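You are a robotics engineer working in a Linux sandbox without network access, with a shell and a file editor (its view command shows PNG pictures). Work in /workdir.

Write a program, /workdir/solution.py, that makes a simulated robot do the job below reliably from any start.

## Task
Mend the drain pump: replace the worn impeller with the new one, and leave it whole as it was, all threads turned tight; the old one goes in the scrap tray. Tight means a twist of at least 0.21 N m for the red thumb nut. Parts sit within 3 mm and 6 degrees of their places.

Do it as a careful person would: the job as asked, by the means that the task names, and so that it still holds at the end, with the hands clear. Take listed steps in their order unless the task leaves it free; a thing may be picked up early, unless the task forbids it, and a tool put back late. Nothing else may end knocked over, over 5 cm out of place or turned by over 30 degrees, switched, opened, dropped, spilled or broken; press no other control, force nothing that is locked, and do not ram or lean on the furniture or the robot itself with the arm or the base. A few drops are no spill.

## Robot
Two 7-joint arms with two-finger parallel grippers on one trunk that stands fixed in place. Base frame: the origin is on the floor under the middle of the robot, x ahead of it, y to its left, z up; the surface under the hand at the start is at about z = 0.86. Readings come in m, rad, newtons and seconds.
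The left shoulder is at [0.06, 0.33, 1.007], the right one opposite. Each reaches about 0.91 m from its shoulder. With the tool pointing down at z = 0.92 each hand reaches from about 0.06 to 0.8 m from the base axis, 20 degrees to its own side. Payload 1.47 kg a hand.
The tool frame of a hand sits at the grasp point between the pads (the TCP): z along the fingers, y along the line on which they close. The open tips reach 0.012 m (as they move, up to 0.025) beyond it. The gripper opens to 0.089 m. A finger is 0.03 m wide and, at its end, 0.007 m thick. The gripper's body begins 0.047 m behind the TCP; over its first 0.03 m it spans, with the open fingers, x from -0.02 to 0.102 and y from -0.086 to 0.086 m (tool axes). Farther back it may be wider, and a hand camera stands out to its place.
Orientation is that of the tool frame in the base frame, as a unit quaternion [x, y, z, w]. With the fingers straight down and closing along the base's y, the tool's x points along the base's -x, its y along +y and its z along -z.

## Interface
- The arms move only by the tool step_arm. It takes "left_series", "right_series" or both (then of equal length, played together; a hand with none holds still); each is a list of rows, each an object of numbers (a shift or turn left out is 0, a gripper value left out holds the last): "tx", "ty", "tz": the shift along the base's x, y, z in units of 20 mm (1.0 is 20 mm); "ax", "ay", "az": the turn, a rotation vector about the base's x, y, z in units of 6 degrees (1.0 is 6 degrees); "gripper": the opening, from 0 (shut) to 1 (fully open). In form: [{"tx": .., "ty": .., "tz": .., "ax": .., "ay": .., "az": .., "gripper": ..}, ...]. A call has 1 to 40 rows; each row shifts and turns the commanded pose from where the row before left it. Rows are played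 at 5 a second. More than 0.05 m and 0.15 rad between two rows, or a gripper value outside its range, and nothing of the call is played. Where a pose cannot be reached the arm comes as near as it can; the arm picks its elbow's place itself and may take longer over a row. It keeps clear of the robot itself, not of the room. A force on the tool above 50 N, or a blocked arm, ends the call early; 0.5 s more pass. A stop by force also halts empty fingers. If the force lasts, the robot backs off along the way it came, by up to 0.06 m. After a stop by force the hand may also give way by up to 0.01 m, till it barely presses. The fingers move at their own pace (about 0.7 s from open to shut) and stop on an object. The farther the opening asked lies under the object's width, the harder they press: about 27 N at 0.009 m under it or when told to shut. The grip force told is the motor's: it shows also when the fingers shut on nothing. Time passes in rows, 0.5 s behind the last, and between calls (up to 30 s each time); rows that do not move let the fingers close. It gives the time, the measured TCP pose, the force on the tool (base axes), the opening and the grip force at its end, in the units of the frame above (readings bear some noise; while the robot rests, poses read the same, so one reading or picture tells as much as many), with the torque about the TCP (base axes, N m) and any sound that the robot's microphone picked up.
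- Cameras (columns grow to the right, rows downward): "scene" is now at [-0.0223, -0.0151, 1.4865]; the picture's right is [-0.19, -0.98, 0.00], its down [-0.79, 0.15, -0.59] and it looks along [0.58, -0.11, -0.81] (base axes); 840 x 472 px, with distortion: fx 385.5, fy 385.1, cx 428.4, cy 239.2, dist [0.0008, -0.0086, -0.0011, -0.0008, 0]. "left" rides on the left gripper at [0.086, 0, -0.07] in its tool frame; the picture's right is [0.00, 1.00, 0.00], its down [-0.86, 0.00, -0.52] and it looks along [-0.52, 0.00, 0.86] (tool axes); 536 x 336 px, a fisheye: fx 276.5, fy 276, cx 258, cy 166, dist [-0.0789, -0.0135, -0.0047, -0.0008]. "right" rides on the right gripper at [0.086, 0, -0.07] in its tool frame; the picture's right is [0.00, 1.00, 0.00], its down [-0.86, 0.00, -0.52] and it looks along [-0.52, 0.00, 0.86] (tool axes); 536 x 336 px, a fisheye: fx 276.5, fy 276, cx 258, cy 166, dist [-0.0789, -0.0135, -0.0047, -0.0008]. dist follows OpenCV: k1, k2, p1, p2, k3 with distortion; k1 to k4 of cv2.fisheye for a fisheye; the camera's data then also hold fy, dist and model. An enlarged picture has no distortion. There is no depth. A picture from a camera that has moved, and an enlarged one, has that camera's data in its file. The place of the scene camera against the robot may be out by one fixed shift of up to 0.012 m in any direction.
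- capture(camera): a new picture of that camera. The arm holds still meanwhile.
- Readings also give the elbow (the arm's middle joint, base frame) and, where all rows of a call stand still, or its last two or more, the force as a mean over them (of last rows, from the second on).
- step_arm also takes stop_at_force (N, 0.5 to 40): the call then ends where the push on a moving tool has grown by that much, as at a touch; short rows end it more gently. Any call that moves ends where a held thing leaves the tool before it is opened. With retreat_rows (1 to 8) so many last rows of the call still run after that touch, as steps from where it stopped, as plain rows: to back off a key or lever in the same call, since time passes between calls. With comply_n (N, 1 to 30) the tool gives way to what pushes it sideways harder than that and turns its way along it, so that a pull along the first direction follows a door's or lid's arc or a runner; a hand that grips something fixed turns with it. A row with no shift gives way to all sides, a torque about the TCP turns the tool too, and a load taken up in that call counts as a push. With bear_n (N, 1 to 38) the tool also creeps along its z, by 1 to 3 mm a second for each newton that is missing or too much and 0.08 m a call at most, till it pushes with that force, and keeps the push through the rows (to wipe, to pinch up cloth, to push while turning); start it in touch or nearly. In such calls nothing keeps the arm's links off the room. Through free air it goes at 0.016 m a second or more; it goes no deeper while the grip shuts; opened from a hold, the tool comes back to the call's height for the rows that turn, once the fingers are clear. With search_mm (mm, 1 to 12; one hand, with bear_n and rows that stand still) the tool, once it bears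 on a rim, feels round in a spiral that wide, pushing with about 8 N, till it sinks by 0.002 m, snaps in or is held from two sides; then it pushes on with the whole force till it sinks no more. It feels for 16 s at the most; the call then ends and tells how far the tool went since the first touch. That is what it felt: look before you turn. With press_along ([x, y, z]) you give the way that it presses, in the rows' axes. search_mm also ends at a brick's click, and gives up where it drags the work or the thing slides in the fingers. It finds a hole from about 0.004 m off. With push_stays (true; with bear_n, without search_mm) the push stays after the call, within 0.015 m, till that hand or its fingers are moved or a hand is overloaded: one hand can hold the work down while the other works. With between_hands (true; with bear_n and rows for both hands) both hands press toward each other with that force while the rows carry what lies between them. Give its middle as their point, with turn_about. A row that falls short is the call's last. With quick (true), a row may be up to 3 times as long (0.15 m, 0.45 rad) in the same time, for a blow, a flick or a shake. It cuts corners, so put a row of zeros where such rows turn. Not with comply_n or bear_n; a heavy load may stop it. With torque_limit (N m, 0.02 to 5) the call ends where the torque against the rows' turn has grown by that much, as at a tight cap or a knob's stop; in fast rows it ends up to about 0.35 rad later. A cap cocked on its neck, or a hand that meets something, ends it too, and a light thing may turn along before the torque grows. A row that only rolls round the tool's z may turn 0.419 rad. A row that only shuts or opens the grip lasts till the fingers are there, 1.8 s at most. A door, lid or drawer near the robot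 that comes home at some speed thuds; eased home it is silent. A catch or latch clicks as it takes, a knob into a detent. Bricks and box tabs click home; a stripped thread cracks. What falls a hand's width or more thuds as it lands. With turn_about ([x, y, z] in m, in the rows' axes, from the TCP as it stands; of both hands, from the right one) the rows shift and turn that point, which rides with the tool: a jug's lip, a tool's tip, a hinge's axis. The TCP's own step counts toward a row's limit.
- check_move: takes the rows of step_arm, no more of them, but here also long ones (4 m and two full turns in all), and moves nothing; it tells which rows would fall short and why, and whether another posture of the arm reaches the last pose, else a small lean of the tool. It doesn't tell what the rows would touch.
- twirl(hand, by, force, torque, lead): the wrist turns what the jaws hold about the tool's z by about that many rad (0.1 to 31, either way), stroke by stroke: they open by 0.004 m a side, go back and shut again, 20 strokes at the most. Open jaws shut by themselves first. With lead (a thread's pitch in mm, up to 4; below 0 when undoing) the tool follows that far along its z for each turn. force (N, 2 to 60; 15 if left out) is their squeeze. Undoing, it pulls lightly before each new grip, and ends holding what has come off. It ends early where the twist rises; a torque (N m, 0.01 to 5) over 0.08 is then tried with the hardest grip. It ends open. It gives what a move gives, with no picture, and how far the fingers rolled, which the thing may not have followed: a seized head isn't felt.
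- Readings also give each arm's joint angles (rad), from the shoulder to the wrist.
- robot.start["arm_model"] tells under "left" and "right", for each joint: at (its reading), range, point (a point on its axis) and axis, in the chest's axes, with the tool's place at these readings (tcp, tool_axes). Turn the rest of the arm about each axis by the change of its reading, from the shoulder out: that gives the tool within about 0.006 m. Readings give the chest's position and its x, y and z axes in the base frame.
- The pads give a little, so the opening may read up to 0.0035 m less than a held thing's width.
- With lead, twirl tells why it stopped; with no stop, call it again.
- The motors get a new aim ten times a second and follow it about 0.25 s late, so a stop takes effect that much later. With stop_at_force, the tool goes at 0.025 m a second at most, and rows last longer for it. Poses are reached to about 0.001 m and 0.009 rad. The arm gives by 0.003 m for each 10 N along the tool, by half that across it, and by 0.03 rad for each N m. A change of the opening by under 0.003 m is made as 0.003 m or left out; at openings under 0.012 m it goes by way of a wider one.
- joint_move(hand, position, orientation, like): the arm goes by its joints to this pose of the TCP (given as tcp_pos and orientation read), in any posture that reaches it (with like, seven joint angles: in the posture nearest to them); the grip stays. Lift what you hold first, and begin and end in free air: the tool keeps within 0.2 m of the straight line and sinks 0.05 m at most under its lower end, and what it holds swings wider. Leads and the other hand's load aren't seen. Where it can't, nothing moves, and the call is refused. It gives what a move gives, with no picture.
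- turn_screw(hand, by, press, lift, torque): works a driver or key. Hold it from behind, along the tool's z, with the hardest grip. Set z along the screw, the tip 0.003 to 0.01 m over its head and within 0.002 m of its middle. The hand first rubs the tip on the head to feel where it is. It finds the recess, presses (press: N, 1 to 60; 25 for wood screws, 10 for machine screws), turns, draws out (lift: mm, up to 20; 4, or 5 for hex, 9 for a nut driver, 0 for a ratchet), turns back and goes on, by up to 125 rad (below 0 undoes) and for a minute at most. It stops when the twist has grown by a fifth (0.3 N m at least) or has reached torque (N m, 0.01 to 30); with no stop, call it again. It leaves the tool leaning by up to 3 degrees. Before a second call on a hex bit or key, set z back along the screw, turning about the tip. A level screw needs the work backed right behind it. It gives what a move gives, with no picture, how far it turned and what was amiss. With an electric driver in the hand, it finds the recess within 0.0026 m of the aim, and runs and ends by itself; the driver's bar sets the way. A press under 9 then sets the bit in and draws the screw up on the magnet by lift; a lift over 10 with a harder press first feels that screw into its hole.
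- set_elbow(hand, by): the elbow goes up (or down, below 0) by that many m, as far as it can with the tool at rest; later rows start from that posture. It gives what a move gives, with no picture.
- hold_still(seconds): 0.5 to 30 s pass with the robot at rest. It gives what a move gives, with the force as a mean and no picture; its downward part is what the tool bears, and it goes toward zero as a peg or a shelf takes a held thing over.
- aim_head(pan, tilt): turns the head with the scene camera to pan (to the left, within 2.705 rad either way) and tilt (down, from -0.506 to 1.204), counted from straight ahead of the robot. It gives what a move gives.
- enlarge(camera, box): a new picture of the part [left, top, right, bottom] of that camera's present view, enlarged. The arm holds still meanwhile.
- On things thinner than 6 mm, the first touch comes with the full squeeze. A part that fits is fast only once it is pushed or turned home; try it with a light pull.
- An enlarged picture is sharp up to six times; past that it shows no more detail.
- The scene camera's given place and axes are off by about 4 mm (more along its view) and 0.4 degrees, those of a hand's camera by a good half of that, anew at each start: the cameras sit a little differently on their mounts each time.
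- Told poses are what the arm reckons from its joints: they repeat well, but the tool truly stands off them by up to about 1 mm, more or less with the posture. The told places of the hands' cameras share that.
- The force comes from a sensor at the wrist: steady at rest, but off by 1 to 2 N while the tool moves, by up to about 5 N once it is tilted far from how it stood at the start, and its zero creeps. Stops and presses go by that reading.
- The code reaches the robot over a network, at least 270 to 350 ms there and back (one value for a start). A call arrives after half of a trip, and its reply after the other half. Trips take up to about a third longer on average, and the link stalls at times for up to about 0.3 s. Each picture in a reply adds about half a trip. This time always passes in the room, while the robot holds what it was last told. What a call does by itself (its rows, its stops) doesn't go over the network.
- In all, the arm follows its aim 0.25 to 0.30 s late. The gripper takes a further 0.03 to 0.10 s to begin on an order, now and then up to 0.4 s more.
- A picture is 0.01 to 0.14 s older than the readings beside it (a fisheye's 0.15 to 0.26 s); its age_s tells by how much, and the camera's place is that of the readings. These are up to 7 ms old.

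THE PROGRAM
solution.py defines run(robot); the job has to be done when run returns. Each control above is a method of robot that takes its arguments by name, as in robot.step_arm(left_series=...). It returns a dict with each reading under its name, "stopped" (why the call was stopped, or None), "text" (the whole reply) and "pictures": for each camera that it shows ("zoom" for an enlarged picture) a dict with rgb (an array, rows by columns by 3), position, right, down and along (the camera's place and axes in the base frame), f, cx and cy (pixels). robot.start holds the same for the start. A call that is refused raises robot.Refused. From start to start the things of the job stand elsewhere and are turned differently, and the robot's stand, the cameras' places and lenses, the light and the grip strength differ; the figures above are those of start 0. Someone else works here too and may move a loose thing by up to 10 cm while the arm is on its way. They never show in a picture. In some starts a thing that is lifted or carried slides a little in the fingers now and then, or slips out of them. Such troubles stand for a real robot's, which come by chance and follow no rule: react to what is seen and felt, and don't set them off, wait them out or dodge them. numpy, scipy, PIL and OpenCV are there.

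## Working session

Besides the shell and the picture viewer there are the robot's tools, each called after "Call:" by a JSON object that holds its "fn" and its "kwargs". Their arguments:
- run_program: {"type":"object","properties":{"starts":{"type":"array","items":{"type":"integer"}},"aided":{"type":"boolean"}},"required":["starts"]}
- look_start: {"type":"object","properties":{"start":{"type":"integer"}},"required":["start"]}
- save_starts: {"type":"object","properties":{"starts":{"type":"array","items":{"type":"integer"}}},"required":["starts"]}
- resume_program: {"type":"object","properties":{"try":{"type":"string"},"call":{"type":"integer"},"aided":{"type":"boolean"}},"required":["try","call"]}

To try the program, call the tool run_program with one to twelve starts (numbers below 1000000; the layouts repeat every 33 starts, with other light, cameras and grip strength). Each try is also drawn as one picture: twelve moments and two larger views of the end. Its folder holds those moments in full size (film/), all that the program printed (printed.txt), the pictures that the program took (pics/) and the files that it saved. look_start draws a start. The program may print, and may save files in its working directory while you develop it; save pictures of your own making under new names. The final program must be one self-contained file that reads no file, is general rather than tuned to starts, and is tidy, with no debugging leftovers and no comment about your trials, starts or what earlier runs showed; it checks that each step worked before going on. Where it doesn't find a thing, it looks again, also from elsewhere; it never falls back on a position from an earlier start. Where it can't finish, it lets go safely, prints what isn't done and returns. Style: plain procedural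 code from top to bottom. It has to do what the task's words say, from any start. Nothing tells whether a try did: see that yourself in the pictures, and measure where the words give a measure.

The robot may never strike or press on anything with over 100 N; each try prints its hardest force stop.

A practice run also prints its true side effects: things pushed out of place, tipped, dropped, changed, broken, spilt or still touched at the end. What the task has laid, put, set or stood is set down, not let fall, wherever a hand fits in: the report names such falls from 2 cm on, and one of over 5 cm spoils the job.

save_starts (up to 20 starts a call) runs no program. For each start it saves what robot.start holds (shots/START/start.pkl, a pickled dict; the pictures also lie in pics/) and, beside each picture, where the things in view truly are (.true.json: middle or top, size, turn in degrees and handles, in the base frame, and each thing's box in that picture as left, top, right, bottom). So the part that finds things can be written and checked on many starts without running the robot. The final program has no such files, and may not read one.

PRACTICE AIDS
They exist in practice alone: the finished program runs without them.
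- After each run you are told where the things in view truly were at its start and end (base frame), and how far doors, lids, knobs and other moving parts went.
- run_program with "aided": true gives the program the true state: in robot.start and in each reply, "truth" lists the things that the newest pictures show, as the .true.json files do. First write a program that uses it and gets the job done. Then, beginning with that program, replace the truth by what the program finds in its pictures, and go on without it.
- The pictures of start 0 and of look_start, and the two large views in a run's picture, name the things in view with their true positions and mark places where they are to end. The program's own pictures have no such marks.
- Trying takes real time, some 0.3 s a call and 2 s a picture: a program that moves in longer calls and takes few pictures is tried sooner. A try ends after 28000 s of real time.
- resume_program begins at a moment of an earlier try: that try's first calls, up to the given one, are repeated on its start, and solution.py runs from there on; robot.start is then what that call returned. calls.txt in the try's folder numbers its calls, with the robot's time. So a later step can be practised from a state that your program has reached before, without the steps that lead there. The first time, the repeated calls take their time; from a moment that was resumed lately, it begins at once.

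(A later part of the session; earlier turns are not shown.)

```bash
cd /workdir; cat dev/p3*.py dev/p4*.py
```

```text
# ---------------------------------------------------------------- fitting shapes to pictures

def hidden(points, eye, shape, pose):
    """Which points the solid prisms of a shape hide from the eye."""
    inverse = np.linalg.inv(pose)
    start = apply(inverse, points)
    ray = apply(inverse, eye) - start
    result = np.zeros(len(start), bool)
    for p in shape:
        if not p['solid']:
            continue
        side = np.roll(p['outline'], -1, 0) - p['outline']
        normals = np.stack([side[:, 1], -side[:, 0]], 1) / np.linalg.norm(side, axis=1)[:, None]
        limits = np.append((normals * p['outline']).sum(1), [p['top'], -p['low']]) - 1.5e-4
        normals = np.vstack([np.pad(normals, ((0, 0), (0, 1))), [[0, 0, 1], [0, 0, -1]]])
        rate = ray @ normals.T
        reach = (limits - start @ normals.T) / np.where(abs(rate) < 1e-9, 1e-9, rate)
        enter = np.where(rate < -1e-9, reach, 0).max(1)
        leave = np.where(rate > -1e-9, reach, 1).min(1)
        result |= enter < leave
    return result


def visible_edges(view, shape, pose, clip=True):
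    """Points on the edges that a view shows, and the edges' directions, in the shape's frame."""
    eye = view['pose'][:3, 3]
    local_eye = apply(np.linalg.inv(pose), eye)
    points, directions = [], []
    for p in shape:
        along = np.roll(p['outline'], -1, 0) - np.roll(p['outline'], 1, 0)
        along = np.pad(along / np.linalg.norm(along, axis=1)[:, None], ((0, 0), (0, 1)))
        sight = local_eye[:2] - p['outline']
        facing = (along[:, 1] * sight[:, 0] - along[:, 0] * sight[:, 1]) / (local_eye[2] - p['low'])
        for kind, z, shown in (('near', p['top'], facing > 0), ('far', p['top'], facing <= 0), ('foot', p['low'], facing > 0)):
            if kind in p['edges']:
                points.append(np.pad(p['outline'][shown], ((0, 0), (0, 1)), constant_values=z))
                directions.append(along[shown])
        if 'sides' in p['edges']:
            middle = p['outline'].mean(0)
            radius = np.linalg.norm(p['outline'][0] - middle)
            offset = local_eye[:2] - middle
            distance = np.linalg.norm(offset)
            if distance > radius + 0.15 * (local_eye[2] - p['top']):
                heights = np.arange(p['top'] - 0.001, p['low'] + 0.001, -0.002)
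                for sign in (1, -1):
                    corner = middle + radius * heading(math.atan2(offset[1], offset[0]) + sign * math.acos(radius / distance))
                    points.append(np.array([[*corner, z] for z in heights]))
                    directions.append(np.tile([0, 0, 1.0], (len(heights), 1)))
    points, directions = np.concatenate(points), np.concatenate(directions)
    placed = apply(pose, points)
    seen = in_picture(view, project(view, placed)) | (not clip)
    for blocker, place in [(shape, pose)] + view['blockers']:
        seen &= ~hidden(placed, eye, blocker, place)
    return points[seen], directions[seen]


def find_edges(view, shape, pose, width):
    """For each visible edge point, the picture's edge that lies within a width (m) across it."""
    points, directions = visible_edges(view, shape, pose)
    if len(points) < 8:
        return None
    placed = apply(pose, points)
    pixels = project(view, placed)
    along = project(view, apply(pose, points + 1e-4 * directions)) - pixels
    along /= np.linalg.norm(along, axis=1)[:, None] + 1e-12
    across = along[:, ::-1] * [1, -1]
    scale = view['f'] / np.linalg.norm(placed - view['pose'][:3, 3], axis=1).mean()
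    reach = max(2.0, width * scale)
    steps = np.arange(-math.ceil(reach + 1), math.ceil(reach + 1) + 0.1, 0.5)
    line = pixels[:, None] + steps[:, None] * across[:, None]
    profile = sum(sample(view['soft'], line + k * along[:, None]) for k in (-2, -1, 0, 1, 2)) / 5
    strength = np.linalg.norm(profile[:, 2:] - profile[:, :-2], axis=2)
    left, middle, right = strength[:, :-2], strength[:, 1:-1], strength[:, 2:]
    steps = steps[2:-2]
    merit = np.where((middle >= left) & (middle > right), np.sqrt(middle), 0) * np.exp(-(steps / reach) ** 2)
    best = (np.arange(len(points)), merit.argmax(1))
    bend = np.maximum(2 * middle[best] - left[best] - right[best], 1e-6)
    shift = steps[best[1]] + np.clip(0.25 * (right[best] - left[best]) / bend, -0.5, 0.5)
    weight = np.clip((merit[best] > 0) * middle[best] / 0.3 - 0.25, 0, 1)
    return dict(view=view, points=points, across=across, found=pixels + shift[:, None] * across,
                weight=weight, scale=scale)


def misfit(edges, pose, view=None):
    """How far, in mm, the shape's edges lie from those found."""
    pixels = project(view or edges['view'], apply(pose, edges['points']))
    return ((pixels - edges['found']) * edges['across']).sum(1) / edges['scale'] * 1000


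def soften(errors, tolerance):
    """Errors rescaled so that large ones count for little."""
    return np.sign(errors) * tolerance * np.sqrt(np.log1p((errors / tolerance) ** 2))


def moved(pose, change):
    return pose @ frame(change[:3], change[3:6])


def fit_pose(view, shape, pose, about, spread, widths=(0.002, 0.001, 0.0006, 0.0006)):
    """The pose near the given one that puts the shape on the picture's edges, and the share of them that fits.

    spread tells how far the pose may be off along and round the axes of the frame about.
    """
    spread = np.array(spread, float)
    rest = np.linalg.inv(about) @ pose
    change = np.zeros(6)
    for width in widths:
        edges = find_edges(view, shape, moved(about, change) @ rest, width)
        if edges is None:
            return pose, 0.0
        gain = edges['weight'] * math.sqrt(40 / len(edges['weight'])) / 0.2

        def errors(c):
            return np.append(gain * soften(misfit(edges, moved(about, c) @ rest), width * 300), c / spread)

        change = least_squares(errors, change, x_scale=np.minimum(spread, 0.01), max_nfev=12).x
    pose = moved(about, change) @ rest
    close = abs(misfit(edges, pose)) < max(0.45, 900 / edges['scale'])
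    return pose, float((close & (edges['weight'] > 0.2)).sum() / max(len(close), 40))


def fit_mount(views, shape, pose):
    """How a hand camera truly sits on its mount, and the thing's pose, from views of it from several sides."""
    spread = np.array([0.004] * 3 + [0.006] * 3 + [0.02, 0.02, 0.0003, 0.002, 0.002, 0.1])
    change = np.zeros(12)
    for width in (0.006, 0.004, 0.002, 0.001, 0.001, 0.0006, 0.0006):
        for view in views:
            view['pose'] = moved(view['told'], change[:6])
        found = [find_edges(view, shape, moved(pose, change[6:]), width) for view in views]
        found = [edges for edges in found if edges]

        def misses(c):
            return np.concatenate([misfit(e, moved(pose, c[6:]), dict(e['view'], pose=moved(e['view']['told'], c[:6])))
                                   for e in found])

        weight = np.concatenate([e['weight'] for e in found])
        change = least_squares(lambda c: np.append(2 * weight * soften(misses(c), width * 300), c / spread),
                               change, x_scale=0.003, max_nfev=15).x
    return change[:6], moved(pose, change[6:]), float(((abs(misses(change)) < 0.45) & (weight > 0.2)).mean())


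# ---------------------------------------------------------------- searching pictures

def colour_mask(view, colour):
    red, green, blue = np.moveaxis(np.log(cv2.blur(view['rgb'], (3, 3)).astype(np.float32) + 6), 2, 0)
    warm, ruddy, yellow = red - blue, red - green, green - blue
    masks = dict(red=(ruddy > 0.5) & (warm > 0.55) & (yellow < 0.45),
                 yellow=(yellow - ruddy > 0.4) & (ruddy < 0.4),
                 blue=warm < -0.45,
                 tan=(warm > 0.3) & (ruddy > 0.05) & (yellow > 0.12),
                 grey=(abs(warm) < 0.38) & (abs(ruddy) < 0.22))
    return masks[colour].astype(np.float32)


def edge_field(view, blur):
    """At each pixel the direction of the edges nearby, as a vector at twice their normal's angle."""
    gx = cv2.Sobel(view['soft'], cv2.CV_32F, 1, 0) / 8
    gy = cv2.Sobel(view['soft'], cv2.CV_32F, 0, 1) / 8
    xx, yy, xy = (gx * gx).sum(2), (gy * gy).sum(2), (gx * gy).sum(2)
    field = np.stack([xx - yy, 2 * xy], -1) / (xx + yy + 0.05)[..., None]
    return cv2.GaussianBlur(field, (0, 0), blur)


def likely_poses(view, part, poses, shifts, step):
    """Of some poses, each shifted in many ways, the few where colour and edges best suit a part."""
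    mask = colour_mask(view, part['colour'])
    field = edge_field(view, max(0.8, 0.5 * step * view['f'] / np.linalg.norm(poses[0][:3, 3] - view['pose'][:3, 3])))
    scored = []
    for pose in poses:
        pixels = project(view, shifts[:, None] + apply(pose, np.array(part['probes']) / 1000))
        tried = shifts[(sample(mask, pixels) * in_picture(view, pixels)).mean(1) > 0.55]
        if not len(tried):
            continue
        points, directions = visible_edges(dict(view, blockers=[]), part['shape'], frame(np.median(tried, 0)) @ pose, False)
        keep = np.linspace(0, len(points) - 1, min(len(points), 160)).astype(int)
        pixels = project(view, tried[:, None] + apply(pose, points[keep]))
        ahead = project(view, tried[:, None] + apply(pose, points[keep] + 1e-3 * directions[keep]))
        dx, dy = np.moveaxis(ahead - pixels, 2, 0)
        values = sample(field, pixels)
        match = (values[..., 0] * (dy * dy - dx * dx) - values[..., 1] * 2 * dx * dy) / (dx * dx + dy * dy + 1e-9)
        scores = (match * in_picture(view, pixels)).mean(1)
        scored += [(scores[k], frame(tried[k]) @ pose) for k in np.argsort(-scores)[:30]]
    chosen = []
    for _, pose in sorted(scored, key=lambda entry: -entry[0]):
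        if len(chosen) < 3 and all(np.linalg.norm(pose[:3, 3] - other[:3, 3]) > 2.5 * step for other in chosen):
            chosen.append(pose)
    return chosen


def search(view, part, guess, radius, swing, step, sag=0.001):
    """The pose of an upright part within a radius and a swing in yaw of a guess, and the share that fits."""
    offsets = np.arange(-radius, radius + step / 2, step)
    shifts = np.stack(np.meshgrid(offsets, offsets, [0.0]), -1).reshape(-1, 3)
    swing = min(swing, part['period'] / 2)
    turns = np.linspace(-swing, swing, 2 * math.ceil(swing * part['radius'] / step / 1.5) + 1)
    poses = [upright(guess[:2, 3], guess[2, 3], yaw_of(guess) + turn) for turn in turns]
    spread = [0.01, 0.01, sag, 0.002, 0.002, 0.1 if part['period'] else 1e-5]
    widths = (1.5 * step, step, max(0.001, step / 2), 0.0006)
    fits = [fit_pose(view, part['shape'], pose, pose @ frame([0, 0, 0.7 * part['height']]), spread, widths)
            for pose in likely_poses(view, part, poses, shifts, step)]
    return max(fits, key=lambda fit: fit[1], default=(guess, 0.0))


def right_way_round(view, part, pose):
    """Of a pose and its half turn, the one at which the part's one-sided mark has its colour."""
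    if 'mark' not in part:
        return pose
    colour, points = part['mark']
    mask = colour_mask(view, colour)

    def evidence(trial):
        placed = apply(trial, np.array(points) / 1000)
        pixels = project(view, placed)
        seen = in_picture(view, pixels)
        for blocker, place in [(part['shape'], trial)] + view['blockers']:
            seen &= ~hidden(placed, view['pose'][:3, 3], blocker, place)
        return (seen * (2 * sample(mask, pixels) - 1)).sum()

    return max(pose, pose @ upright([0, 0], 0, math.pi), key=evidence)


def bare_wood(view, points):
    """Which points of a grid on the worktop show bare wood."""
    pixels = project(view, points)
    red, green, blue = np.moveaxis(np.log(sample(cv2.blur(view['rgb'], (2, 2)), pixels).astype(np.float32) + 6), 2, 0)
    warm, hue = red - blue, red - green - 0.36 * (red - blue)
    seen = in_picture(view, pixels)
    likely = seen & (warm > 0.25) & (abs(hue) < 0.12) & (green > 3.8)
    if not likely.any():
        return likely
    typical = np.median(warm[likely])
    wood = seen & (warm > typical - 0.3) & (warm < typical + 0.5) & (abs(hue - np.median(hue[likely])) < 0.1)
    return wood & (green > ndimage.median_filter(green, 11) - 0.3)
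```

```bash
cd /workdir; cat dev/p5*.py dev/p6*.py
```

```text
# ---------------------------------------------------------------- moving the arms

def tool_pose(job, hand):
    now = job['now']
    return frame(now[hand + '_tcp_pos'], Rotation.from_quat(now[hand + '_orientation']).as_rotvec())


def force(job, hand):
    return np.array(job['now'][hand + '_contact_force'], float)


def gap(job, hand):
    return job['now'][hand + '_finger_gap']


def pointing_down(xy, z, yaw):
    """The tool with its fingers straight down and its camera on the side that yaw names."""
    return upright(xy, z, yaw) @ np.diag([1.0, -1, -1, 1])


def lifted(pose, height):
    return frame([0, 0, height]) @ pose


def bearing(hand, xy):
    return math.atan2(xy[1] - SHOULDER[hand][1], xy[0] - SHOULDER[hand][0])


def twist(hand, pose):
    """How far the wrist is rolled from its middle at this pose of the tool."""
    return wrap(yaw_of(pose) - bearing(hand, pose[:2, 3]))


def reaches(hand, xy, z):
    """Whether the tool can point down there; xy may be an array of places."""
    out = np.linalg.norm(np.asarray(xy) - SHOULDER[hand][:2], axis=-1)
    return (np.hypot(out - 0.076, z + 0.247 - SHOULDER[hand][2]) < 0.628) & (out > 0.2)


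def row(shift=(0, 0, 0), turn=(0, 0, 0)):
    values = np.append(np.array(shift) / 0.02, np.degrees(turn) / 6)
    return dict(zip(('tx', 'ty', 'tz', 'ax', 'ay', 'az'), map(float, values)))


def rows_between(hand, start, end, stride):
    """Rows from one pose to another that turn the wrist the way round it can go."""
    spin = twist(hand, end) - twist(hand, start) + bearing(hand, end[:2, 3]) - bearing(hand, start[:2, 3])
    lean = Rotation.from_matrix(end[:3, :3] @ (upright([0, 0], 0, spin) @ start)[:3, :3].T).as_rotvec()
    shift = end[:3, 3] - start[:3, 3]
    count = max(1, math.ceil(np.linalg.norm(shift) / stride), math.ceil((abs(spin) + np.linalg.norm(lean)) / 0.145))
    turns = [Rotation.from_rotvec(lean * k / count) * Rotation.from_rotvec([0, 0, spin * k / count])
             for k in range(count + 1)]
    return [row(shift / count, (after * before.inv()).as_rotvec()) for before, after in zip(turns, turns[1:])]


def play(job, hand, rows, **options):
    """Plays rows and keeps track of the commanded pose. Returns why they were stopped, if they were."""
    for first in range(0, len(rows), 40):
        job['now'] = job['robot'].step_arm(**{hand + '_series': rows[first:first + 40]}, **options)
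        if job['now']['stopped']:
            break
    aim = job['aim'][hand].copy()
    for r in rows:
        aim[:3, :3] = Rotation.from_rotvec(np.radians([6 * r['ax'], 6 * r['ay'], 6 * r['az']])).as_matrix() @ aim[:3, :3]
        aim[:3, 3] += [0.02 * r['tx'], 0.02 * r['ty'], 0.02 * r['tz']]
    gave_way = job['now']['stopped'] or set(options) & {'bear_n', 'comply_n', 'torque_limit'}
    job['aim'][hand] = tool_pose(job, hand) if gave_way else aim
    trace(job, hand, len(rows), options)  #D
    return job['now']['stopped']


def fingers_to(opening):
    return dict(row(), gripper=opening / 0.089)


def allow_for_sag(job, hand):
    """Draws the commanded pose, as it is noted, toward the measured one: the next move makes up for the rest."""
    aim, now = job['aim'][hand], tool_pose(job, hand)
    miss = np.linalg.inv(aim) @ now
    job['aim'][hand] = aim @ frame(0.6 * miss[:3, 3], 0.5 * Rotation.from_matrix(miss[:3, :3]).as_rotvec())


def move(job, hand, *poses, stride=0.04, opening=None, **options):
    rows = []
    for start, end in zip((job['aim'][hand],) + poses, poses):
        rows += rows_between(hand, start, end, stride)
    if opening is not None:
        rows[0]['gripper'] = opening / 0.089
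    stopped = play(job, hand, rows, **options)
    allow_for_sag(job, hand)
    return stopped


def check_hold(job):
    if job['held'] and not holds(job, job['held']['hand'], job['held']['name']):
        hand, name = job['held']['hand'], job['held']['name']
        job['held'] = None
        job['at'][name] = upright(tool_pose(job, hand)[:2, 3], TABLE, yaw_of(job['at'][name]))
        job['lost'].add(name)
        raise RuntimeError(f'the {name} slipped out of the fingers')


def holds(job, hand, name):
    return abs(gap(job, hand) - PARTS[name]['width'] + 0.0005) < 0.004


def go(job, hand, *poses, **options):
    """A move through free air that has to arrive."""
    for _ in range(3):
        stopped = move(job, hand, *poses, **options)
        check_hold(job)
        miss = np.linalg.norm(tool_pose(job, hand)[:3, 3] - poses[-1][:3, 3])
        if stopped or not 0.003 < miss < 0.02:
            break
        poses = poses[-1:]
    if miss > 0.005:
        job['aim'][hand] = tool_pose(job, hand)
        raise RuntimeError(f'the {hand} hand did not get where it should')


def travel(job, hand, pose, **options):
    """Up to a safe height, across, and down to a pose."""
    aim = job['aim'][hand]
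    way = [pose]
    if np.linalg.norm(aim[:2, 3] - pose[:2, 3]) > 0.02 or abs(wrap(yaw_of(aim) - yaw_of(pose))) > 0.2:
        way = [lifted(p, TRAVEL - p[2, 3]) for p in (aim, pose) if p[2, 3] < TRAVEL - 0.002] + way
    go(job, hand, *way, stride=0.03 if job['held'] else 0.04, **options)


def settle(job, hand, pose, tolerance=0.0006):
    """Trims the command till the tool is measured at the pose."""
    for _ in range(4):
        now = tool_pose(job, hand)
        if max(np.linalg.norm(pose[:2, 3] - now[:2, 3]), abs(pose[2, 3] - now[2, 3]) / 2) < tolerance:
            return
        move(job, hand, pose)


def stand_aside(job, hand):
    """Takes an empty hand up and out of the way, along the worktop's front."""
    if job['working'] == hand:
        aim = job['aim'][hand]
        aim = lifted(aim, max(0, TRAVEL - aim[2, 3]))
        go(job, hand, aim, doorway(hand, aim[:2, 3]))
        job['working'] = None
    go(job, hand, pointing_down(ASIDE[hand], HIGH + 0.05, bearing(hand, ASIDE[hand])))


def doorway(hand, xy):
    """Where a hand passes between its place aside and its work at xy, clear of all that stands tall."""
    place = [0.27, xy[1]]
    return pointing_down(place, HIGH, bearing(hand, place))


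def use(job, hand, xy):
    """Makes this hand the one over the worktop, near xy."""
    if job['working'] != hand:
        if job['working']:
            stand_aside(job, job['working'])
        go(job, hand, doorway(hand, xy))
        job['working'] = hand


# ---------------------------------------------------------------- room on the worktop

def map_worktop(job, view):
    """From a scene picture: each cell's distance from all that is not bare worktop, and from tall things."""
    wood = bare_wood(view, GRID)
    if not wood.any():
        raise RuntimeError('the worktop is not to be seen')
    labels = ndimage.label(wood)[0]
    wood = labels == np.bincount(labels[wood]).argmax()
    labels = ndimage.label(~wood, np.ones((3, 3)))[0]
    wood |= np.bincount(labels.ravel())[labels] < 3
    widths = wood.sum(1)
    on_top = GRID[..., 0] > GRID[widths > 0.4 * widths.max(), 0, 0].min() + 0.025
    known = hidden(GRID.reshape(-1, 3), view['pose'][:3, 3], pump_part(job)['shape'], job['at']['pump'])
    known = ndimage.binary_dilation(known.reshape(wood.shape), iterations=4)
    for name in loose_things(job):
        known |= np.linalg.norm(GRID[..., :2] - job['at'][name][:2, 3], axis=2) < 0.08
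    tall = ndimage.binary_opening(~wood & on_top & ~known, np.ones((9, 9)))
    job['bare'] = ndimage.distance_transform_edt(wood & on_top) * CELL
    job['tall'] = ndimage.distance_transform_edt(~tall) * CELL


def on_map(chart, xy):
    cells = np.round((np.asarray(xy) - GRID[0, 0, :2]) / CELL).astype(int)
    cells = np.clip(cells, 0, np.array(chart.shape) - 1)
    return chart[cells[..., 0], cells[..., 1]]


def loose_things(job):
    """The known things that lie about: not the pump, nor what is in it or in a hand."""
    held = job['held']['name'] if job['held'] else None
    return [name for name in job['at'] if name not in job['fitted'] and name not in ('pump', held)]


def obstacles(job):
    """The known things as upright cylinders: middle, radius and top."""
    pump = job['at']['pump']
    discs = [(pump[:2, 3], 0.062, TABLE + 0.154)]
    for side in (-1, 1):
        discs.append((apply(pump, [side * STUD, 0, 0])[:2], 0.004, TABLE + 0.148))
        discs += [(apply(pump, [side * 0.05, y, 0])[:2], 0.035, TABLE + 0.006) for y in (-0.025, 0.025)]
    for name in loose_things(job):
        discs.append((job['at'][name][:2, 3], PARTS[name]['radius'], job['at'][name][2, 3] + PARTS[name]['height']))
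    return discs


def clearance(job, xy, z, yaws, opening):
    """For each yaw, how far the gripper keeps from things, other than those that it stands right over."""
    half = opening / 2
    outline = [(x, side * y, height) for side in (-1, 1) for x, y, height in (
        (-0.016, half + 0.01, -0.025), (0.016, half + 0.01, -0.025), (0, half + 0.01, -0.025),
        (-0.016, half + 0.036, 0.012), (0.016, half + 0.036, 0.012), (0, half + 0.036, 0.012),
        (-0.035, 0.065, 0.045), (0.035, 0.065, 0.045), (-0.04, 0.02, 0.045),
        (0.06, 0.025, 0.045), (0.08, 0.025, 0.045), (0.104, 0.022, 0.045))]
    outline = np.array(outline)
    points = np.array([apply(upright(xy, z, yaw), outline) for yaw in yaws])
    room = np.where(points[..., 2] < TALL, on_map(job['tall'], points[..., :2]) - 0.01, 1.0)
    for middle, radius, top in obstacles(job):
        if np.linalg.norm(middle - xy) > radius:
            beside = np.linalg.norm(points[..., :2] - middle, axis=2) - radius
            room = np.minimum(room, np.maximum(beside, 2 * (points[..., 2] - top)))
    return room.min(1)


def choose_yaw(job, hand, xy, z, opening, prefer, period=0.0):
    """The hand's yaw with room for the gripper that is nearest the one preferred, in steps of a period."""
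    yaws = prefer + np.arange(-math.pi, math.pi - 1e-6, period or math.pi / 18)
    yaws = yaws[abs(wrap(yaws - bearing(hand, xy))) < 2.2]
    room = clearance(job, xy, z, yaws, opening)
    if not len(yaws) or room.max() < 0:
        raise RuntimeError('there is no room for the gripper')
    return yaws[(np.minimum(room, 0.018) - 0.002 * abs(yaws - prefer)).argmax()]


def free_arc(job, xy, z, opening):
    """The widest range of yaws through which the right hand can roll at a nut."""
    yaws = bearing('right', xy) + np.linspace(-2.3, 2.3, 47)
    room = clearance(job, xy, z, yaws, opening)
    labels, count = ndimage.label(room > min(0.012, np.median(room) - 1e-4))
    arc = yaws[labels == np.bincount(labels[labels > 0]).argmax()]
    if len(arc) < 6 or np.median(room) < -0.005:
        raise RuntimeError('there is no room to turn the nut')
    return arc[0], arc[-1]


def choose_spot(job, name, hands):
    """A bare place for a part, near the pump, within the hands' reach and apart from other things and spots."""
    part = PARTS[name]
    places = GRID[::2, ::2, :2].reshape(-1, 2)
    room = on_map(job['bare'], places) - max(part['radius'], 0.025)
    room = np.minimum(room, on_map(job['tall'], places) - 0.075)
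    room = np.minimum(room, np.linalg.norm(places - job['at']['pump'][:2, 3], axis=1) - 0.125)
    for middle, radius, top in obstacles(job):
        room = np.minimum(room, np.linalg.norm(places - middle, axis=1) - radius - part['radius'] + (top < TABLE + 0.02) * 0.015)
    for other, spot in job['spots'].items():
        if other != name:
            room = np.minimum(room, np.linalg.norm(places - spot, axis=1) - PARTS[other]['radius'] - part['radius'] - 0.012)
    for hand in hands:
        room[~reaches(hand, places, carry_height(name))] = -1
    merit = np.minimum(room, 0.03) - 0.04 * np.linalg.norm(places - job['at']['pump'][:2, 3], axis=1)
    if room[merit.argmax()] < 0.004:
        raise RuntimeError(f'there is no free place for the {name}')
    return places[merit.argmax()]


def carry_height(name):
    """The TCP's height at which a part in the hand clears the studs."""
    return max(TRAVEL, TABLE + 0.16 + PARTS[name].get('hold', 0))
```

```bash
cd /workdir; cat dev/p7*.py; cat dev/debug.py
```

```text
# ---------------------------------------------------------------- looking

def seat_of(job, name, height=0.0):
    return job['at']['pump'] @ frame(np.add(PARTS[name]['seat'], [0, 0, height]))


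def pump_part(job):
    """How the pump looks with the parts that are now in it."""
    shape = list(MOTOR)
    for name, height in job['fitted'].items():
        x, _, z = PARTS[name]['seat']
        if 'cover' not in job['fitted'] or name == 'cover' or name in NUTS:
            shape += raised(IMPELLER if 'impeller' in name else PARTS[name]['shape'], z + height, x)
    part = dict(PARTS['pump'], shape=shape)
    nuts = [name for name in NUTS if name in job['fitted']]
    if len(nuts) == 2:
        part.update(colour='red', probes=ring(8, 142, -1000 * STUD) + ring(8, 142, 1000 * STUD))
    return part


def part_of(job, name):
    return pump_part(job) if name == 'pump' else PARTS[name]


def hand_view(job, hand, point=None, size=None):
    """A picture from a hand's camera: enlarged round a point, or else whole."""
    robot, camera = job['robot'], job['camera'][hand]
    if point is None:
        view = make_view(robot.capture(camera=hand)['pictures'][hand])
    else:
        lens = dict(camera['lens'], pose=tool_pose(job, hand) @ camera['mount'])
        middle = project(lens, point)
        half = min(167, lens['f'] * size / 2 / np.linalg.norm(point - lens['pose'][:3, 3]))
        left, top = np.clip(middle - half, 0, np.array(lens['rgb'].shape[1::-1]) - 2 * half)
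        corners = [int(left), int(top), int(left + 2 * half), int(top + 2 * half)]
        view = make_view(robot.enlarge(camera=hand, box=corners)['pictures']['zoom'])
    view['tool'] = view['told'] @ np.linalg.inv(camera['mount'])
    view['pose'] = moved(view['told'], camera['error'])
    view['blockers'] = [(fingers(gap(job, hand)), view['tool'])]
    if job['held']:
        view['blockers'].append((PARTS[job['held']['name']]['shape'], view['tool'] @ job['held']['grip']))
    return view


def scene_view(job):
    view = make_view(job['robot'].capture(camera='scene')['pictures']['scene'])
    view['pose'] = frame(job['scene shift']) @ view['told']
    return view


def support(view, name, pose):
    """The height that a part stands at: on the worktop, or on the floor of the dish or the tray."""
    around = apply(pose, np.array(ring(1000 * PARTS[name]['radius'] + 7, 0)) / 1000)
    pixels = project(view, around)
    coloured = sample(colour_mask(view, 'red') + colour_mask(view, 'blue'), pixels).mean() > 0.45
    return TABLE + 0.004 * (coloured and name not in ('pump', 'tray'))


def glance(job, hand, name, radius=0.025, swing=0.15):
    """Looks from where the hand is for a thing near its known place, and notes its pose if it is there."""
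    part, guess = part_of(job, name), job['at'][name]
    size = 2 * part['radius'] + 1.5 * radius + 0.01
    view = hand_view(job, hand, apply(guess, [0, 0, 0.65 * part['height']]), size)
    sag = 0.001 if job['camera'][hand]['error'].any() else 0.004
    pose, share = search(view, part, guess, radius, swing, 0.0015 if radius < 0.03 else 0.002, sag)
    if share > 0.4 and abs(support(view, name, pose) - guess[2, 3]) > 0.002:
        guess = upright(pose[:2, 3], support(view, name, pose), yaw_of(pose))
        pose, share = search(view, part, guess, 0.006, swing, 0.0015, sag)
    record(job, 'glance', name, view, part['shape'], pose, share)  #D
    if share < GOOD_FIT:
        return False
    job['at'][name] = upright(pose[:2, 3], guess[2, 3], yaw_of(pose))
    job['view'] = view
    return True


def scan(job, view, name, middle, radius, step):
    """Searches a wide picture for a thing, and notes its pose if it is there."""
    part = part_of(job, name)
    yaw = yaw_of(job['at'][name]) if name in job['at'] else 0.0
    pose, share = search(view, part, upright(middle, TABLE + 0.002 * ('impeller' in name), yaw), radius, math.pi, step, 0.002)
    record(job, 'scan', name, view, part['shape'], pose, share)  #D
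    if share < GOOD_FIT:
        return False
    pose = right_way_round(view, part, pose)
    job['at'][name] = upright(pose[:2, 3], support(view, name, pose), yaw_of(pose))
    return True


def hunt(job, hand, name):
    """Finds a thing that is not where it was: from several sides with the hand's camera, then with the head's."""
    middle = job['at'][name][:2, 3]
    home = bearing(hand, middle)
    for turn, back in ((0, 0.03), (2.0, 0.03), (-2.0, 0.03), (1.0, -0.08), (-1.0, -0.08)):
        xy = middle - back * heading(home + turn)
        xy = xy - heading(home) * next((d for d in np.arange(0, 0.3, 0.02) if reaches(hand, xy - d * heading(home), TRAVEL + 0.05)), 0)
        if on_map(job['tall'], xy) < 0.06:
            continue
        travel(job, hand, pointing_down(xy, TRAVEL + 0.05, home + turn))
        if scan(job, hand_view(job, hand, np.append(middle, TABLE + 0.02), 0.45), name, middle, 0.2, 0.003):
            return
    if not job['held']:
        stand_aside(job, hand)
        if scan(job, scene_view(job), name, (0.5, 0), 0.45, 0.004):
            return
    raise RuntimeError(f'the {name} is not to be found')


def survey(job):
    """Finds the pump, the tray and the new impeller with the head's camera, and maps the worktop."""
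    wanted = ['pump', 'tray', 'new impeller']
    for pan, tilt in (job['now']['head pan, tilt'], (0, 0.85), (-0.35, 0.85), (0.35, 0.85)):
        if len(wanted) < 3 or 'survey' in job:
            job['robot'].aim_head(pan=pan, tilt=tilt)
        job['survey'] = view = scene_view(job)
        wanted = [name for name in wanted if not scan(job, view, name, (0.5, 0), 0.42, 0.004)]
        if not wanted:
            return map_worktop(job, view)
    raise RuntimeError('not found: ' + ', '.join(wanted))


def calibrate(job):
    """Measures how the right hand's camera sits, from views of the whole pump."""
    hand, seen_at = 'right', job['at']['pump'][:2, 3]
    for attempt in range(3):
        use(job, hand, job['at']['pump'][:2, 3])
        views = []
        for turn, back in ((0, 0.03), (-1.9, 0.0), (-0.9, 0.04), (0.9, 0.0), (1.9, 0.03)):
            middle = job['at']['pump'][:2, 3]
            yaw = bearing(hand, middle) + turn
            travel(job, hand, pointing_down(middle - back * heading(yaw), TRAVEL, yaw), opening=0.06)
            if turn == 0:
                if not glance(job, hand, 'pump', 0.04):
                    hunt(job, hand, 'pump')
                    break
                views.append(job['view'])
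            else:
                views.append(hand_view(job, hand, apply(job['at']['pump'], [0, 0, 0.11]), 0.17))
        else:
            error, pose, share = fit_mount(views, pump_part(job)['shape'], job['at']['pump'])
            log('mount', np.round(error * 1000, 2), np.round(pose[:3, 3], 4), np.round(pose[:2, 2], 4), share)  #D
            for view in views: record(job, 'mount', 'pump', view, pump_part(job)['shape'], pose, share)  #D
            if share > 0.65:
                job['camera'][hand]['error'] = error
                job['at']['pump'] = upright(pose[:2, 3], TABLE, yaw_of(pose))
                return np.append(pose[:2, 3] - seen_at, 0)
    raise RuntimeError('the pump could not be measured')


def find(job, hand, name, viewpoint):
    """Takes the hand to the pose that viewpoint gives for a thing, and finds the thing's exact pose from there."""
    if name in job['lost']:
        hunt(job, hand, name)
        job['lost'].discard(name)
    for _ in range(4):
        before = job['at'][name]
        use(job, hand, before[:2, 3])
        pose, opening = viewpoint()
        if not reaches(hand, pose[:2, 3], pose[2, 3] - 0.015):
            raise RuntimeError(f'the {name} is out of reach')
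        travel(job, hand, pose, opening=opening)
        if not glance(job, hand, name, swing=0.15 if name in ('pump', 'cover') else math.pi):
            hunt(job, hand, name)
        elif np.linalg.norm(job['at'][name][:2, 3] - before[:2, 3]) < 0.02:
            return
    raise RuntimeError(f'the {name} is not where it seems to be')


def measure_hold(job):
    """Measures how the held part sits in the fingers."""
    held = job['held']
    part, hand = PARTS[held['name']], held['hand']
    point = apply(tool_pose(job, hand) @ held['grip'], [0, 0, 0.5 * part['height']])
    view = hand_view(job, hand, point, 2 * part['radius'] + 0.035)
    view['blockers'] = view['blockers'][:1]
    pads, before = view['tool'] @ frame([0, 0, 0.018]), view['tool'] @ held['grip']
    spin = 0.03 if part['period'] else 1e-5
    pose, share = fit_pose(view, part['shape'], before, pads, [0.002, 0.002, 0.0005, 0.003, 0.003, spin], (0.003, 0.002, 0.001, 0.0006))
    record(job, 'hold', held['name'], view, part['shape'], pose, share)  #D
    free = [0.003, 0.002, 0.003, 0.01, 0.1, spin]
    fits = [fit_pose(view, part['shape'], pose, pads, free)]
    if fits[0][1] < 0.75:
        rest = np.linalg.inv(pads) @ before
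        poses = [pads @ frame([0, 0, 0], [0, pitch, 0]) @ rest for pitch in np.linspace(-0.45, 0.45, 19)]
        shifts = np.array([[x, 0, z] for x in np.arange(-8, 9) for z in np.arange(-4, 14)]) / 1000 @ pads[:3, :3].T
        fits += [fit_pose(view, part['shape'], p, pads, free) for p in likely_poses(view, part, poses, shifts, 0.0015)]
    slid, slid_share = max(fits, key=lambda fit: fit[1])
    record(job, 'slid', held['name'], view, part['shape'], slid, slid_share)  #D
    if slid_share > share + 0.04:
        pose, share = slid, slid_share
    if share > 0.45:
        held['grip'] = np.linalg.inv(view['tool']) @ pose
    return share > 0.45


import pickle, os, time, traceback, copy
DBG = dict(n=0, calls=0, truth=[], rec=[])
def log(*a):
    with open('log.txt', 'a') as f: print(*a, file=f)
class Proxy:
    def __init__(s, r): s.r = r; s.Refused = r.Refused; s.start = r.start
    def __getattr__(s, k):
        def call(**kw):
            DBG['calls'] += 1
            out = getattr(s.r, k)(**kw)
            if out.get('pictures'): DBG['truth'] = out.get('truth', [])
            DBG['time'] = out.get('time', DBG.get('time'))
            return out
        return call
def debug_begin(robot):
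    p = Proxy(robot); DBG['t0'] = time.time()
    if STATE:
        st = pickle.loads(STATE); job = st['job']; job['robot'] = p; DBG['from'] = st['step']; DBG['calls'] = st['calls']
        for c in job['camera'].values(): c['lens']['rgb'] = np.zeros((336, 536, 3), np.uint8)
        return p, job
    return p, None
def debug_step(job, number, title):
    if number < DBG.get('from', 0) or number > STOP_AFTER: return True
    log(f"===== step {number} {title} calls={DBG['calls']} t={DBG.get('time')} wall={time.time() - DBG['t0']:.0f}")
    j = {k: v for k, v in job.items() if k not in ('robot', 'view', 'survey')}
    j['now'] = {k: v for k, v in job['now'].items() if k not in ('pictures', 'truth', 'text', 'arm_model')}
    j['camera'] = {h: dict(c, lens={k: v for k, v in c['lens'].items() if k not in ('rgb', 'soft')}) for h, c in job['camera'].items()}
    for k in ('bare', 'tall'):
        if k in j: j[k] = j[k].astype(np.float16)
    pickle.dump(dict(job=j, step=number, calls=DBG['calls']), open(f'state{number}.pkl', 'wb'))
def debug_trouble(job, title, trouble):
    log('!!!!! TROUBLE', title, trouble, [f'{f.name}:{f.lineno}' for f in traceback.extract_tb(trouble.__traceback__)][1:])
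def debug_end(job):
    log(f"===== end calls={DBG['calls']} t={DBG.get('time')} wall={time.time() - DBG['t0']:.0f}")
def trace(job, hand, n, options):
    r = job['now']; T = tool_pose(job, hand)
    log(f"  [{DBG['calls']}] t={r['time']:.0f} {hand[0]} n={n} p={np.round(T[:3,3]*1000,1).tolist()} yaw={math.degrees(yaw_of(T)):.1f} e={np.round((T[:3,3]-job['aim'][hand][:3,3])*1000,1).tolist()} F={r[hand+'_contact_force']} T={r[hand+'_ft_torque']} g={r[hand+'_finger_gap']*1000:.1f} {options or ''} {(r['stopped'] or '')[:60]}")
TRUE = {'pump': 'drain pump motor', 'cover': 'pump cover', 'first nut': 'red thumb nut', 'second nut': 'red thumb nut', 'strainer': 'lint strainer', 'tray': 'scrap tray'}
def record(job, tag, name, view, shape, pose, share):
    DBG['n'] += 1; txt = ''
    part = PARTS[name]
    c = apply(pose, [0, -0.0105 * (name == 'cover'), part['height'] / 2])
    ts = [t for t in DBG['truth'] if t['name'] == TRUE.get(name, name)]
    t = min(ts, key=lambda t: np.linalg.norm(t['centre'] - c), default=None)
    if t: txt = f"err={np.round((c - t['centre']) * 1000, 1).tolist()} dyaw={math.degrees(wrap(yaw_of(pose) - math.radians(t['yaw']), part['period'] or 6.283)):.1f} truetilt={t.get('tilt')}"
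    log(f"  <{DBG['n']}> {tag} {name} share={share:.2f} at={np.round(pose[:3,3]*1000,1).tolist()} yaw={math.degrees(yaw_of(pose)):.1f} tilt={math.degrees(tilt_of(pose)):.1f} {txt}")
    v = {k: x for k, x in view.items() if k not in ('rgb', 'soft')}
    jpg = cv2.imencode('.jpg', view['rgb'][..., ::-1], [cv2.IMWRITE_JPEG_QUALITY, 97])[1]
    with open('rec.pkl', 'ab') as f:
        pickle.dump(dict(n=DBG['n'], tag=tag, name=name, view=v, jpg=jpg, shape=shape, pose=pose, share=share, truth=DBG['truth'], fitted=dict(job['fitted']), held=job['held']), f)
```

```bash
cd /workdir; cat dev/p8*.py
```

```text
# ---------------------------------------------------------------- taking and placing

def grasp_pose(job, hand, name):
    """Where the tool takes hold of a part, in the pump or outside it."""
    part = PARTS[name]
    at = seat_of(job, name, job['fitted'][name]) if name in job['fitted'] else job['at'][name]
    xy, z = at[:2, 3], at[2, 3] + part['hold']
    if name in job['fitted'] or name == 'cover':
        prefer = yaw_of(at) + part['side']
    else:
        prefer = yaw_of(at) + job['sides'].get(name, bearing(hand, xy) - yaw_of(at))
    return pointing_down(xy, z, choose_yaw(job, hand, xy, z, part['opening'], prefer))


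def over(pose, z, back=0.0):
    """A pose of the tool at another height, drawn back from its camera's side."""
    return pointing_down(pose[:2, 3] - back * heading(yaw_of(pose)), z, yaw_of(pose))


def reach_down(job, hand, pose, opening):
    """Lowers open fingers round a part, feeling the last of the way."""
    travel(job, hand, lifted(pose, 0.022), opening=opening)
    if move(job, hand, pose, stride=0.005, stop_at_force=6):
        raise RuntimeError('the fingers met something on their way down')
    settle(job, hand, pose)


def close_on(job, hand, name, at):
    play(job, hand, [fingers_to(PARTS[name]['width'] - 0.011), row()])
    if not holds(job, hand, name):
        raise RuntimeError(f'the fingers missed the {name}')
    job['held'] = dict(hand=hand, name=name, grip=np.linalg.inv(tool_pose(job, hand)) @ at)
    job['at'][name] = at
    job['sides'][name] = yaw_of(tool_pose(job, hand)) - yaw_of(at)


def release(job, hand, name):
    play(job, hand, [fingers_to(PARTS[name]['opening']), row()])
    job['held'] = None
    go(job, hand, lifted(job['aim'][hand], 0.03), stride=0.015)


def pick_up(job, hand, name):
    """Takes a loose part, unless this hand has it already."""
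    if job['held']:
        return
    opening = PARTS[name]['opening']
    find(job, hand, name, lambda: (over(grasp_pose(job, hand, name), TRAVEL), opening))
    find(job, hand, name, lambda: (lifted(grasp_pose(job, hand, name), 0.045), opening))
    reach_down(job, hand, grasp_pose(job, hand, name), opening)
    close_on(job, hand, name, job['at'][name])
    go(job, hand, lifted(job['aim'][hand], 0.02), stride=0.01)


def set_down(job, xy, floor):
    """Stands the held part on the worktop or in the tray."""
    hand, name = job['held']['hand'], job['held']['name']
    part = PARTS[name]
    z = floor + part['hold']
    yaw = choose_yaw(job, hand, xy, z, part['opening'], bearing(hand, xy))
    travel(job, hand, pointing_down(xy, z + 0.04, yaw))
    measure_hold(job)
    pose = placing_pose(job, xy, floor, yaw)
    go(job, hand, lifted(pose, 0.005), stride=0.015, stop_at_force=6)
    move(job, hand, lifted(pose, -0.003), stride=0.001, stop_at_force=3)
    check_hold(job)
    at = tool_pose(job, hand) @ job['held']['grip']
    log('set down', name, np.round(at[:3, 3], 4))  #D
    if at[2, 3] > floor + 0.004:
        raise RuntimeError(f'something lies under the {name}')
    job['at'][name] = upright(at[:2, 3], floor, yaw_of(at))
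    release(job, hand, name)


def placing_pose(job, xy, z, yaw):
    """The tool's pose, at about this yaw, with which the held part stands upright with its foot at xy, z."""
    grip = job['held']['grip']
    return upright(xy, z, yaw_of(pointing_down(xy, z, yaw) @ grip)) @ np.linalg.inv(grip)


def put_aside(job, name, hands=('right',)):
    job['spots'][name] = choose_spot(job, name, hands)
    set_down(job, job['spots'][name], TABLE)


def take_out(job, name):
    """Lifts the cover, the strainer or the worn impeller out of the pump."""
    hand, part = 'right', PARTS[name]
    find(job, hand, 'pump', lambda: (over(grasp_pose(job, hand, name), TRAVEL - 0.02, 0.01), part['opening']))
    pose = grasp_pose(job, hand, name)
    go(job, hand, over(pose, TRAVEL - 0.02))
    reach_down(job, hand, pose, part['opening'])
    close_on(job, hand, name, seat_of(job, name, job['fitted'][name]))
    draw_out(job, name)


def draw_out(job, name):
    hand = job['held']['hand']
    pose = job['aim'][hand]
    stopped = move(job, hand, lifted(pose, PARTS[name]['entry'] + 0.004), stride=0.003, stop_at_force=14)
    if stopped:
        go(job, hand, pose, stride=0.003)
        release(job, hand, name)
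        raise RuntimeError(f'the {name} does not come out')
    del job['fitted'][name]
    go(job, hand, over(pose, carry_height(name)), stride=0.015)


def seating_pose(job, name, height=0.0):
    """The tool's pose that puts the held part on its seat."""
    part, seat = PARTS[name], seat_of(job, name, height)
    xy, z = seat[:2, 3], seat[2, 3] + part['hold']
    side = yaw_of(pointing_down(xy, z, 0) @ job['held']['grip'])
    if name in NUTS:
        yaw = np.mean(free_arc(job, xy, z, part['opening']))
    elif name == 'cover':
        yaw = yaw_of(seat) - side
    else:
        yaws = yaw_of(seat) - side + np.arange(0, 2 * math.pi, part['period'] or 2 * math.pi)
        prefer = min(yaws, key=lambda option: abs(wrap(option - yaw_of(seat) - part['side'])))
        yaw = choose_yaw(job, 'right', xy, z, part['opening'], prefer, part['period'])
    return placing_pose(job, xy, seat[2, 3], yaw)


def lower_into_pump(job, name, rest, push):
    """Lowers the held part until it rests at that height over its seat; if it catches, it is aimed anew."""
    hand, part = 'right', PARTS[name]
    for attempt in range(7):
        find(job, hand, 'pump', lambda: (over(seating_pose(job, name), carry_height(name), 0.03), None))
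        measure_hold(job)
        pose = frame(np.append(0.0007 * (attempt > 1) * heading(2.4 * attempt), 0)) @ seating_pose(job, name)
        above = lifted(pose, part['entry'] + 0.003)
        go(job, hand, lifted(pose, carry_height(name) - pose[2, 3]), above, stride=0.02, stop_at_force=8)
        settle(job, hand, above, 0.0004)
        start = job['aim'][hand]
        move(job, hand, lifted(start, rest - part['entry'] - 0.007), stride=0.002, stop_at_force=push)
        check_hold(job)
        height = tool_pose(job, hand)[2, 3] - pose[2, 3]
        log('lowered', name, attempt, round(height * 1000, 1))  #D
        if height < rest + 0.002:
            return
        go(job, hand, lifted(job['aim'][hand], start[2, 3] - job['aim'][hand][2, 3]), stride=0.005)
    raise RuntimeError(f'the {name} does not go into its place')


def put_in(job, name):
    """Seats the new impeller, the strainer or the cover in the pump."""
    pick_up(job, 'right', name)
    lower_into_pump(job, name, 0.0, 7)
    job['fitted'][name] = 0.0
    job['spots'].pop(name, None)
    release(job, 'right', name)


# ---------------------------------------------------------------- the thumb nuts

def roll_rows(angle, pace, lead=0.0):
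    """Rows that roll a hand about the vertical and rise by a lead for each turn."""
    count = max(1, math.ceil(abs(angle) / pace))
    return [row([0, 0, lead * angle / count / (2 * math.pi)], [0, 0, angle / count])] * count


def nut_pose(job, name, yaw):
    seat = seat_of(job, name, job['fitted'][name])
    return pointing_down(seat[:2, 3], seat[2, 3] + PARTS[name]['hold'], yaw)


def roll_back(job, name, yaw):
    """Opens the fingers round a nut and rolls them to a yaw for the next stroke."""
    aim, pose = job['aim']['right'], nut_pose(job, name, yaw)
    angle = twist('right', pose) - twist('right', aim)
    rolled = upright(aim[:2, 3], 0, angle) @ frame([*-aim[:2, 3], 0]) @ aim
    play(job, 'right', [fingers_to(PARTS[name]['opening'])] + roll_rows(angle, 0.41) + rows_between('right', rolled, pose, 0.01))
    allow_for_sag(job, 'right')
    settle(job, 'right', pose, 0.0008)


def stroke(job, name, rows, **options):
    """Grips a nut and plays the rows. Returns how far the hand rolled and whether it was stopped."""
    start = twist('right', tool_pose(job, 'right'))
    stopped = play(job, 'right', [fingers_to(PARTS[name]['width'] - 0.011), row()] + rows, **options)
    if not holds(job, 'right', name):
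        raise RuntimeError(f'the fingers missed the {name}')
    angle = twist('right', tool_pose(job, 'right')) - start
    job['fitted'][name] = float(np.clip(job['fitted'][name] + PITCH * angle / (2 * math.pi), 0, THREAD))
    return angle, stopped


def nut_arc(job, name):
    seat = seat_of(job, name)
    return free_arc(job, seat[:2, 3], seat[2, 3] + PARTS[name]['hold'], PARTS[name]['opening'])


def reach_nut(job, name, end):
    """Brings the open fingers round a nut at one end of their free arc, and returns that arc."""
    opening = PARTS[name]['opening']
    find(job, 'right', 'pump', lambda: (over(nut_pose(job, name, yaw_of(job['at']['pump']) + math.pi / 2), TRAVEL - 0.01), opening))
    arc = nut_arc(job, name)
    go(job, 'right', over(nut_pose(job, name, arc[end]), TRAVEL - 0.01))
    reach_down(job, 'right', nut_pose(job, name, arc[end]), opening)
    return arc


def comes_free(job):
    """Whether the gripped nut follows two light pulls."""
    start = tool_pose(job, 'right')[2, 3]
    for _ in range(2):
        if force(job, 'right')[2] < -1.8:
            return False
        play(job, 'right', [row([0, 0, 0.0011]), row()])
    return force(job, 'right')[2] > -1.8 and tool_pose(job, 'right')[2, 3] > start + 0.001


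def unscrew(job, name):
    """Turns a nut off its stud and lifts it away."""
    low, high = reach_nut(job, name, 0)
    for _ in range(math.ceil(12 * 2 * math.pi / (high - low))):
        stroke(job, name, roll_rows(high - low, 0.41, PITCH))
        if job['fitted'][name] > THREAD - 0.1 * PITCH and comes_free(job):
            pose = tool_pose(job, 'right')
            close_on(job, 'right', name, upright(pose[:2, 3], pose[2, 3] - PARTS[name]['hold'], 0))
            return draw_out(job, name)
        roll_back(job, name, low)
    raise RuntimeError(f'the {name} does not come off')


def twist_on_nut(job):
    return job['now']['right_ft_torque'][2]


def screw_down(job, name, torque, arc):
    """Turns a nut, with the fingers round it, until it resists with that torque. Returns how far it turned."""
    low, high = arc
    turned = 0.0
    for _ in range(math.ceil(12 * 2 * math.pi / (high - low))):
        zero = twist_on_nut(job)
        if job['fitted'][name] > 1.3 * PITCH:
            angle, stopped = stroke(job, name, roll_rows(low - high, 0.41, PITCH))
        else:
            angle, stopped = stroke(job, name, roll_rows(low - high, 0.1), torque_limit=torque)
        turned -= angle
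        play(job, 'right', [row(), row(), row()])
        log('screw', name, round(angle, 2), round(turned / 6.283, 2), twist_on_nut(job) - zero, stopped)  #D
        if stopped and twist_on_nut(job) - zero > 0.8 * torque:
            return turned
        roll_back(job, name, high)
    raise RuntimeError(f'the {name} does not get tight')


def screw_on(job, name):
    """Puts a nut on its stud and turns it down till it is snug."""
    if name in job['fitted']:
        arc = reach_nut(job, name, 1)
    else:
        pick_up(job, 'right', name)
        lower_into_pump(job, name, THREAD, 4)
        job['fitted'][name], job['held'] = THREAD, None
        job['spots'].pop(name, None)
        arc = nut_arc(job, name)
        roll_back(job, name, arc[1])
    screw_down(job, name, 0.08, arc)
    release(job, 'right', name)


def tighten(job):
    """Tightens the nuts in turn until neither gives any more."""
    for round_ in range(2):
        for name in reversed(NUTS):
            screw_down(job, name, TIGHT, reach_nut(job, name, 1))
            release(job, 'right', name)


# ---------------------------------------------------------------- the job

def remove(job, name):
    """Takes a part out of the pump and stands it on the worktop."""
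    if name not in job['fitted']:
        pick_up(job, 'right', name)
    elif name in NUTS:
        unscrew(job, name)
    else:
        take_out(job, name)
    put_aside(job, name)


def hand_for(job, name):
    return 'right' if reaches('right', job['at'][name][:2, 3], TRAVEL + 0.01) else 'left'


def scrap_worn(job):
    """Brings the worn impeller to the tray, by way of the worktop if only the left hand reaches it."""
    name = 'worn impeller'
    if name in job['fitted']:
        take_out(job, name)
    hand = hand_for(job, 'tray')
    if not job['held']:
        pick_up(job, hand if reaches(hand, job['at'][name][:2, 3], TRAVEL) else hand_for(job, name), name)
    if job['held']['hand'] != hand:
        put_aside(job, name, SHOULDER)
        pick_up(job, hand, name)
    tray = lambda: job['at']['tray'][:2, 3]
    find(job, hand, 'tray', lambda: (over(pointing_down(tray(), 0, bearing(hand, tray())), TRAVEL, 0.04), None))
    set_down(job, tray(), TABLE + 0.004)
    job['spots'].pop(name, None)


def fit_new(job):
    name = 'new impeller'
    if job['held']['hand'] == 'left' if job['held'] else hand_for(job, name) == 'left':
        pick_up(job, 'left', name)
        put_aside(job, name, SHOULDER)
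    put_in(job, name)


def prepare(job):
    """Clears the head's view, finds the things and measures the right hand's camera."""
    for hand, sense in (('left', -1), ('right', 1)):
        rise = max(0.0, HIGH + 0.02 - job['aim'][hand][2, 3])
        inward = sense * math.copysign(0.14, job['now'][hand + '_joint angles'][6])
        play(job, hand, [row([0, 0, rise / 3], [0, 0, inward])] * 3)
        stand_aside(job, hand)
    survey(job)
    job['scene shift'] = shift = calibrate(job)
    for name in ('tray', 'new impeller'):
        job['at'][name] = frame(shift) @ job['at'][name]
    map_worktop(job, dict(job['survey'], pose=frame(shift) @ job['survey']['pose']))


def back_off(job):
    """After a hitch: lifts the working hand straight up, opened unless it carries a part."""
    hand = job['working']
    if hand:
        job['aim'][hand] = tool_pose(job, hand)
        if not job['held']:
            play(job, hand, [fingers_to(0.04), row()])
        move(job, hand, lifted(job['aim'][hand], max(0.0, TRAVEL - job['aim'][hand][2, 3])), stride=0.015, stop_at_force=12)


def new_job(robot):
    job = dict(robot=robot, now=robot.start, aim={}, camera={}, at={}, spots={}, sides={}, lost=set(), held=None,
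               working=None, fitted=dict.fromkeys(('worn impeller', 'strainer', 'cover') + NUTS, 0.0))
    job['scene shift'] = np.zeros(3)
    for hand in SHOULDER:
        job['aim'][hand] = tool_pose(job, hand)
        lens = make_view(robot.start['pictures'][hand])
        job['camera'][hand] = dict(lens=lens, mount=np.linalg.inv(job['aim'][hand]) @ lens['told'], error=np.zeros(6))
    return job


def run(robot):
    steps = [('find the things', prepare)]
    steps += [(f'take off the {name}', remove, name) for name in NUTS + ('cover', 'strainer')]
    steps += [('put the worn impeller in the tray', scrap_worn), ('fit the new impeller', fit_new)]
    steps += [(f'put back the {name}', put_in, name) for name in ('strainer', 'cover')]
    steps += [(f'screw on the {name}', screw_on, name) for name in NUTS] + [('tighten the nuts', tighten)]
    robot, job = debug_begin(robot)  #D
    if job is None:  #D
        job = new_job(robot)  #D
    #F job = new_job(robot)
    for number, (title, step, *arguments) in enumerate(steps):
        if debug_step(job, number, title): continue  #D
        for _ in range(4):
            try:
                step(job, *arguments)
                break
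            except (RuntimeError, robot.Refused) as trouble:
                print(f'{title}: {trouble}')
                debug_trouble(job, title, trouble)  #D
                back_off(job)
        else:
            print('Not done:', '; '.join(rest[0] for rest in steps[number:]))
            break
    if job['working']:
        stand_aside(job, job['working'])
    debug_end(job)  #D
```

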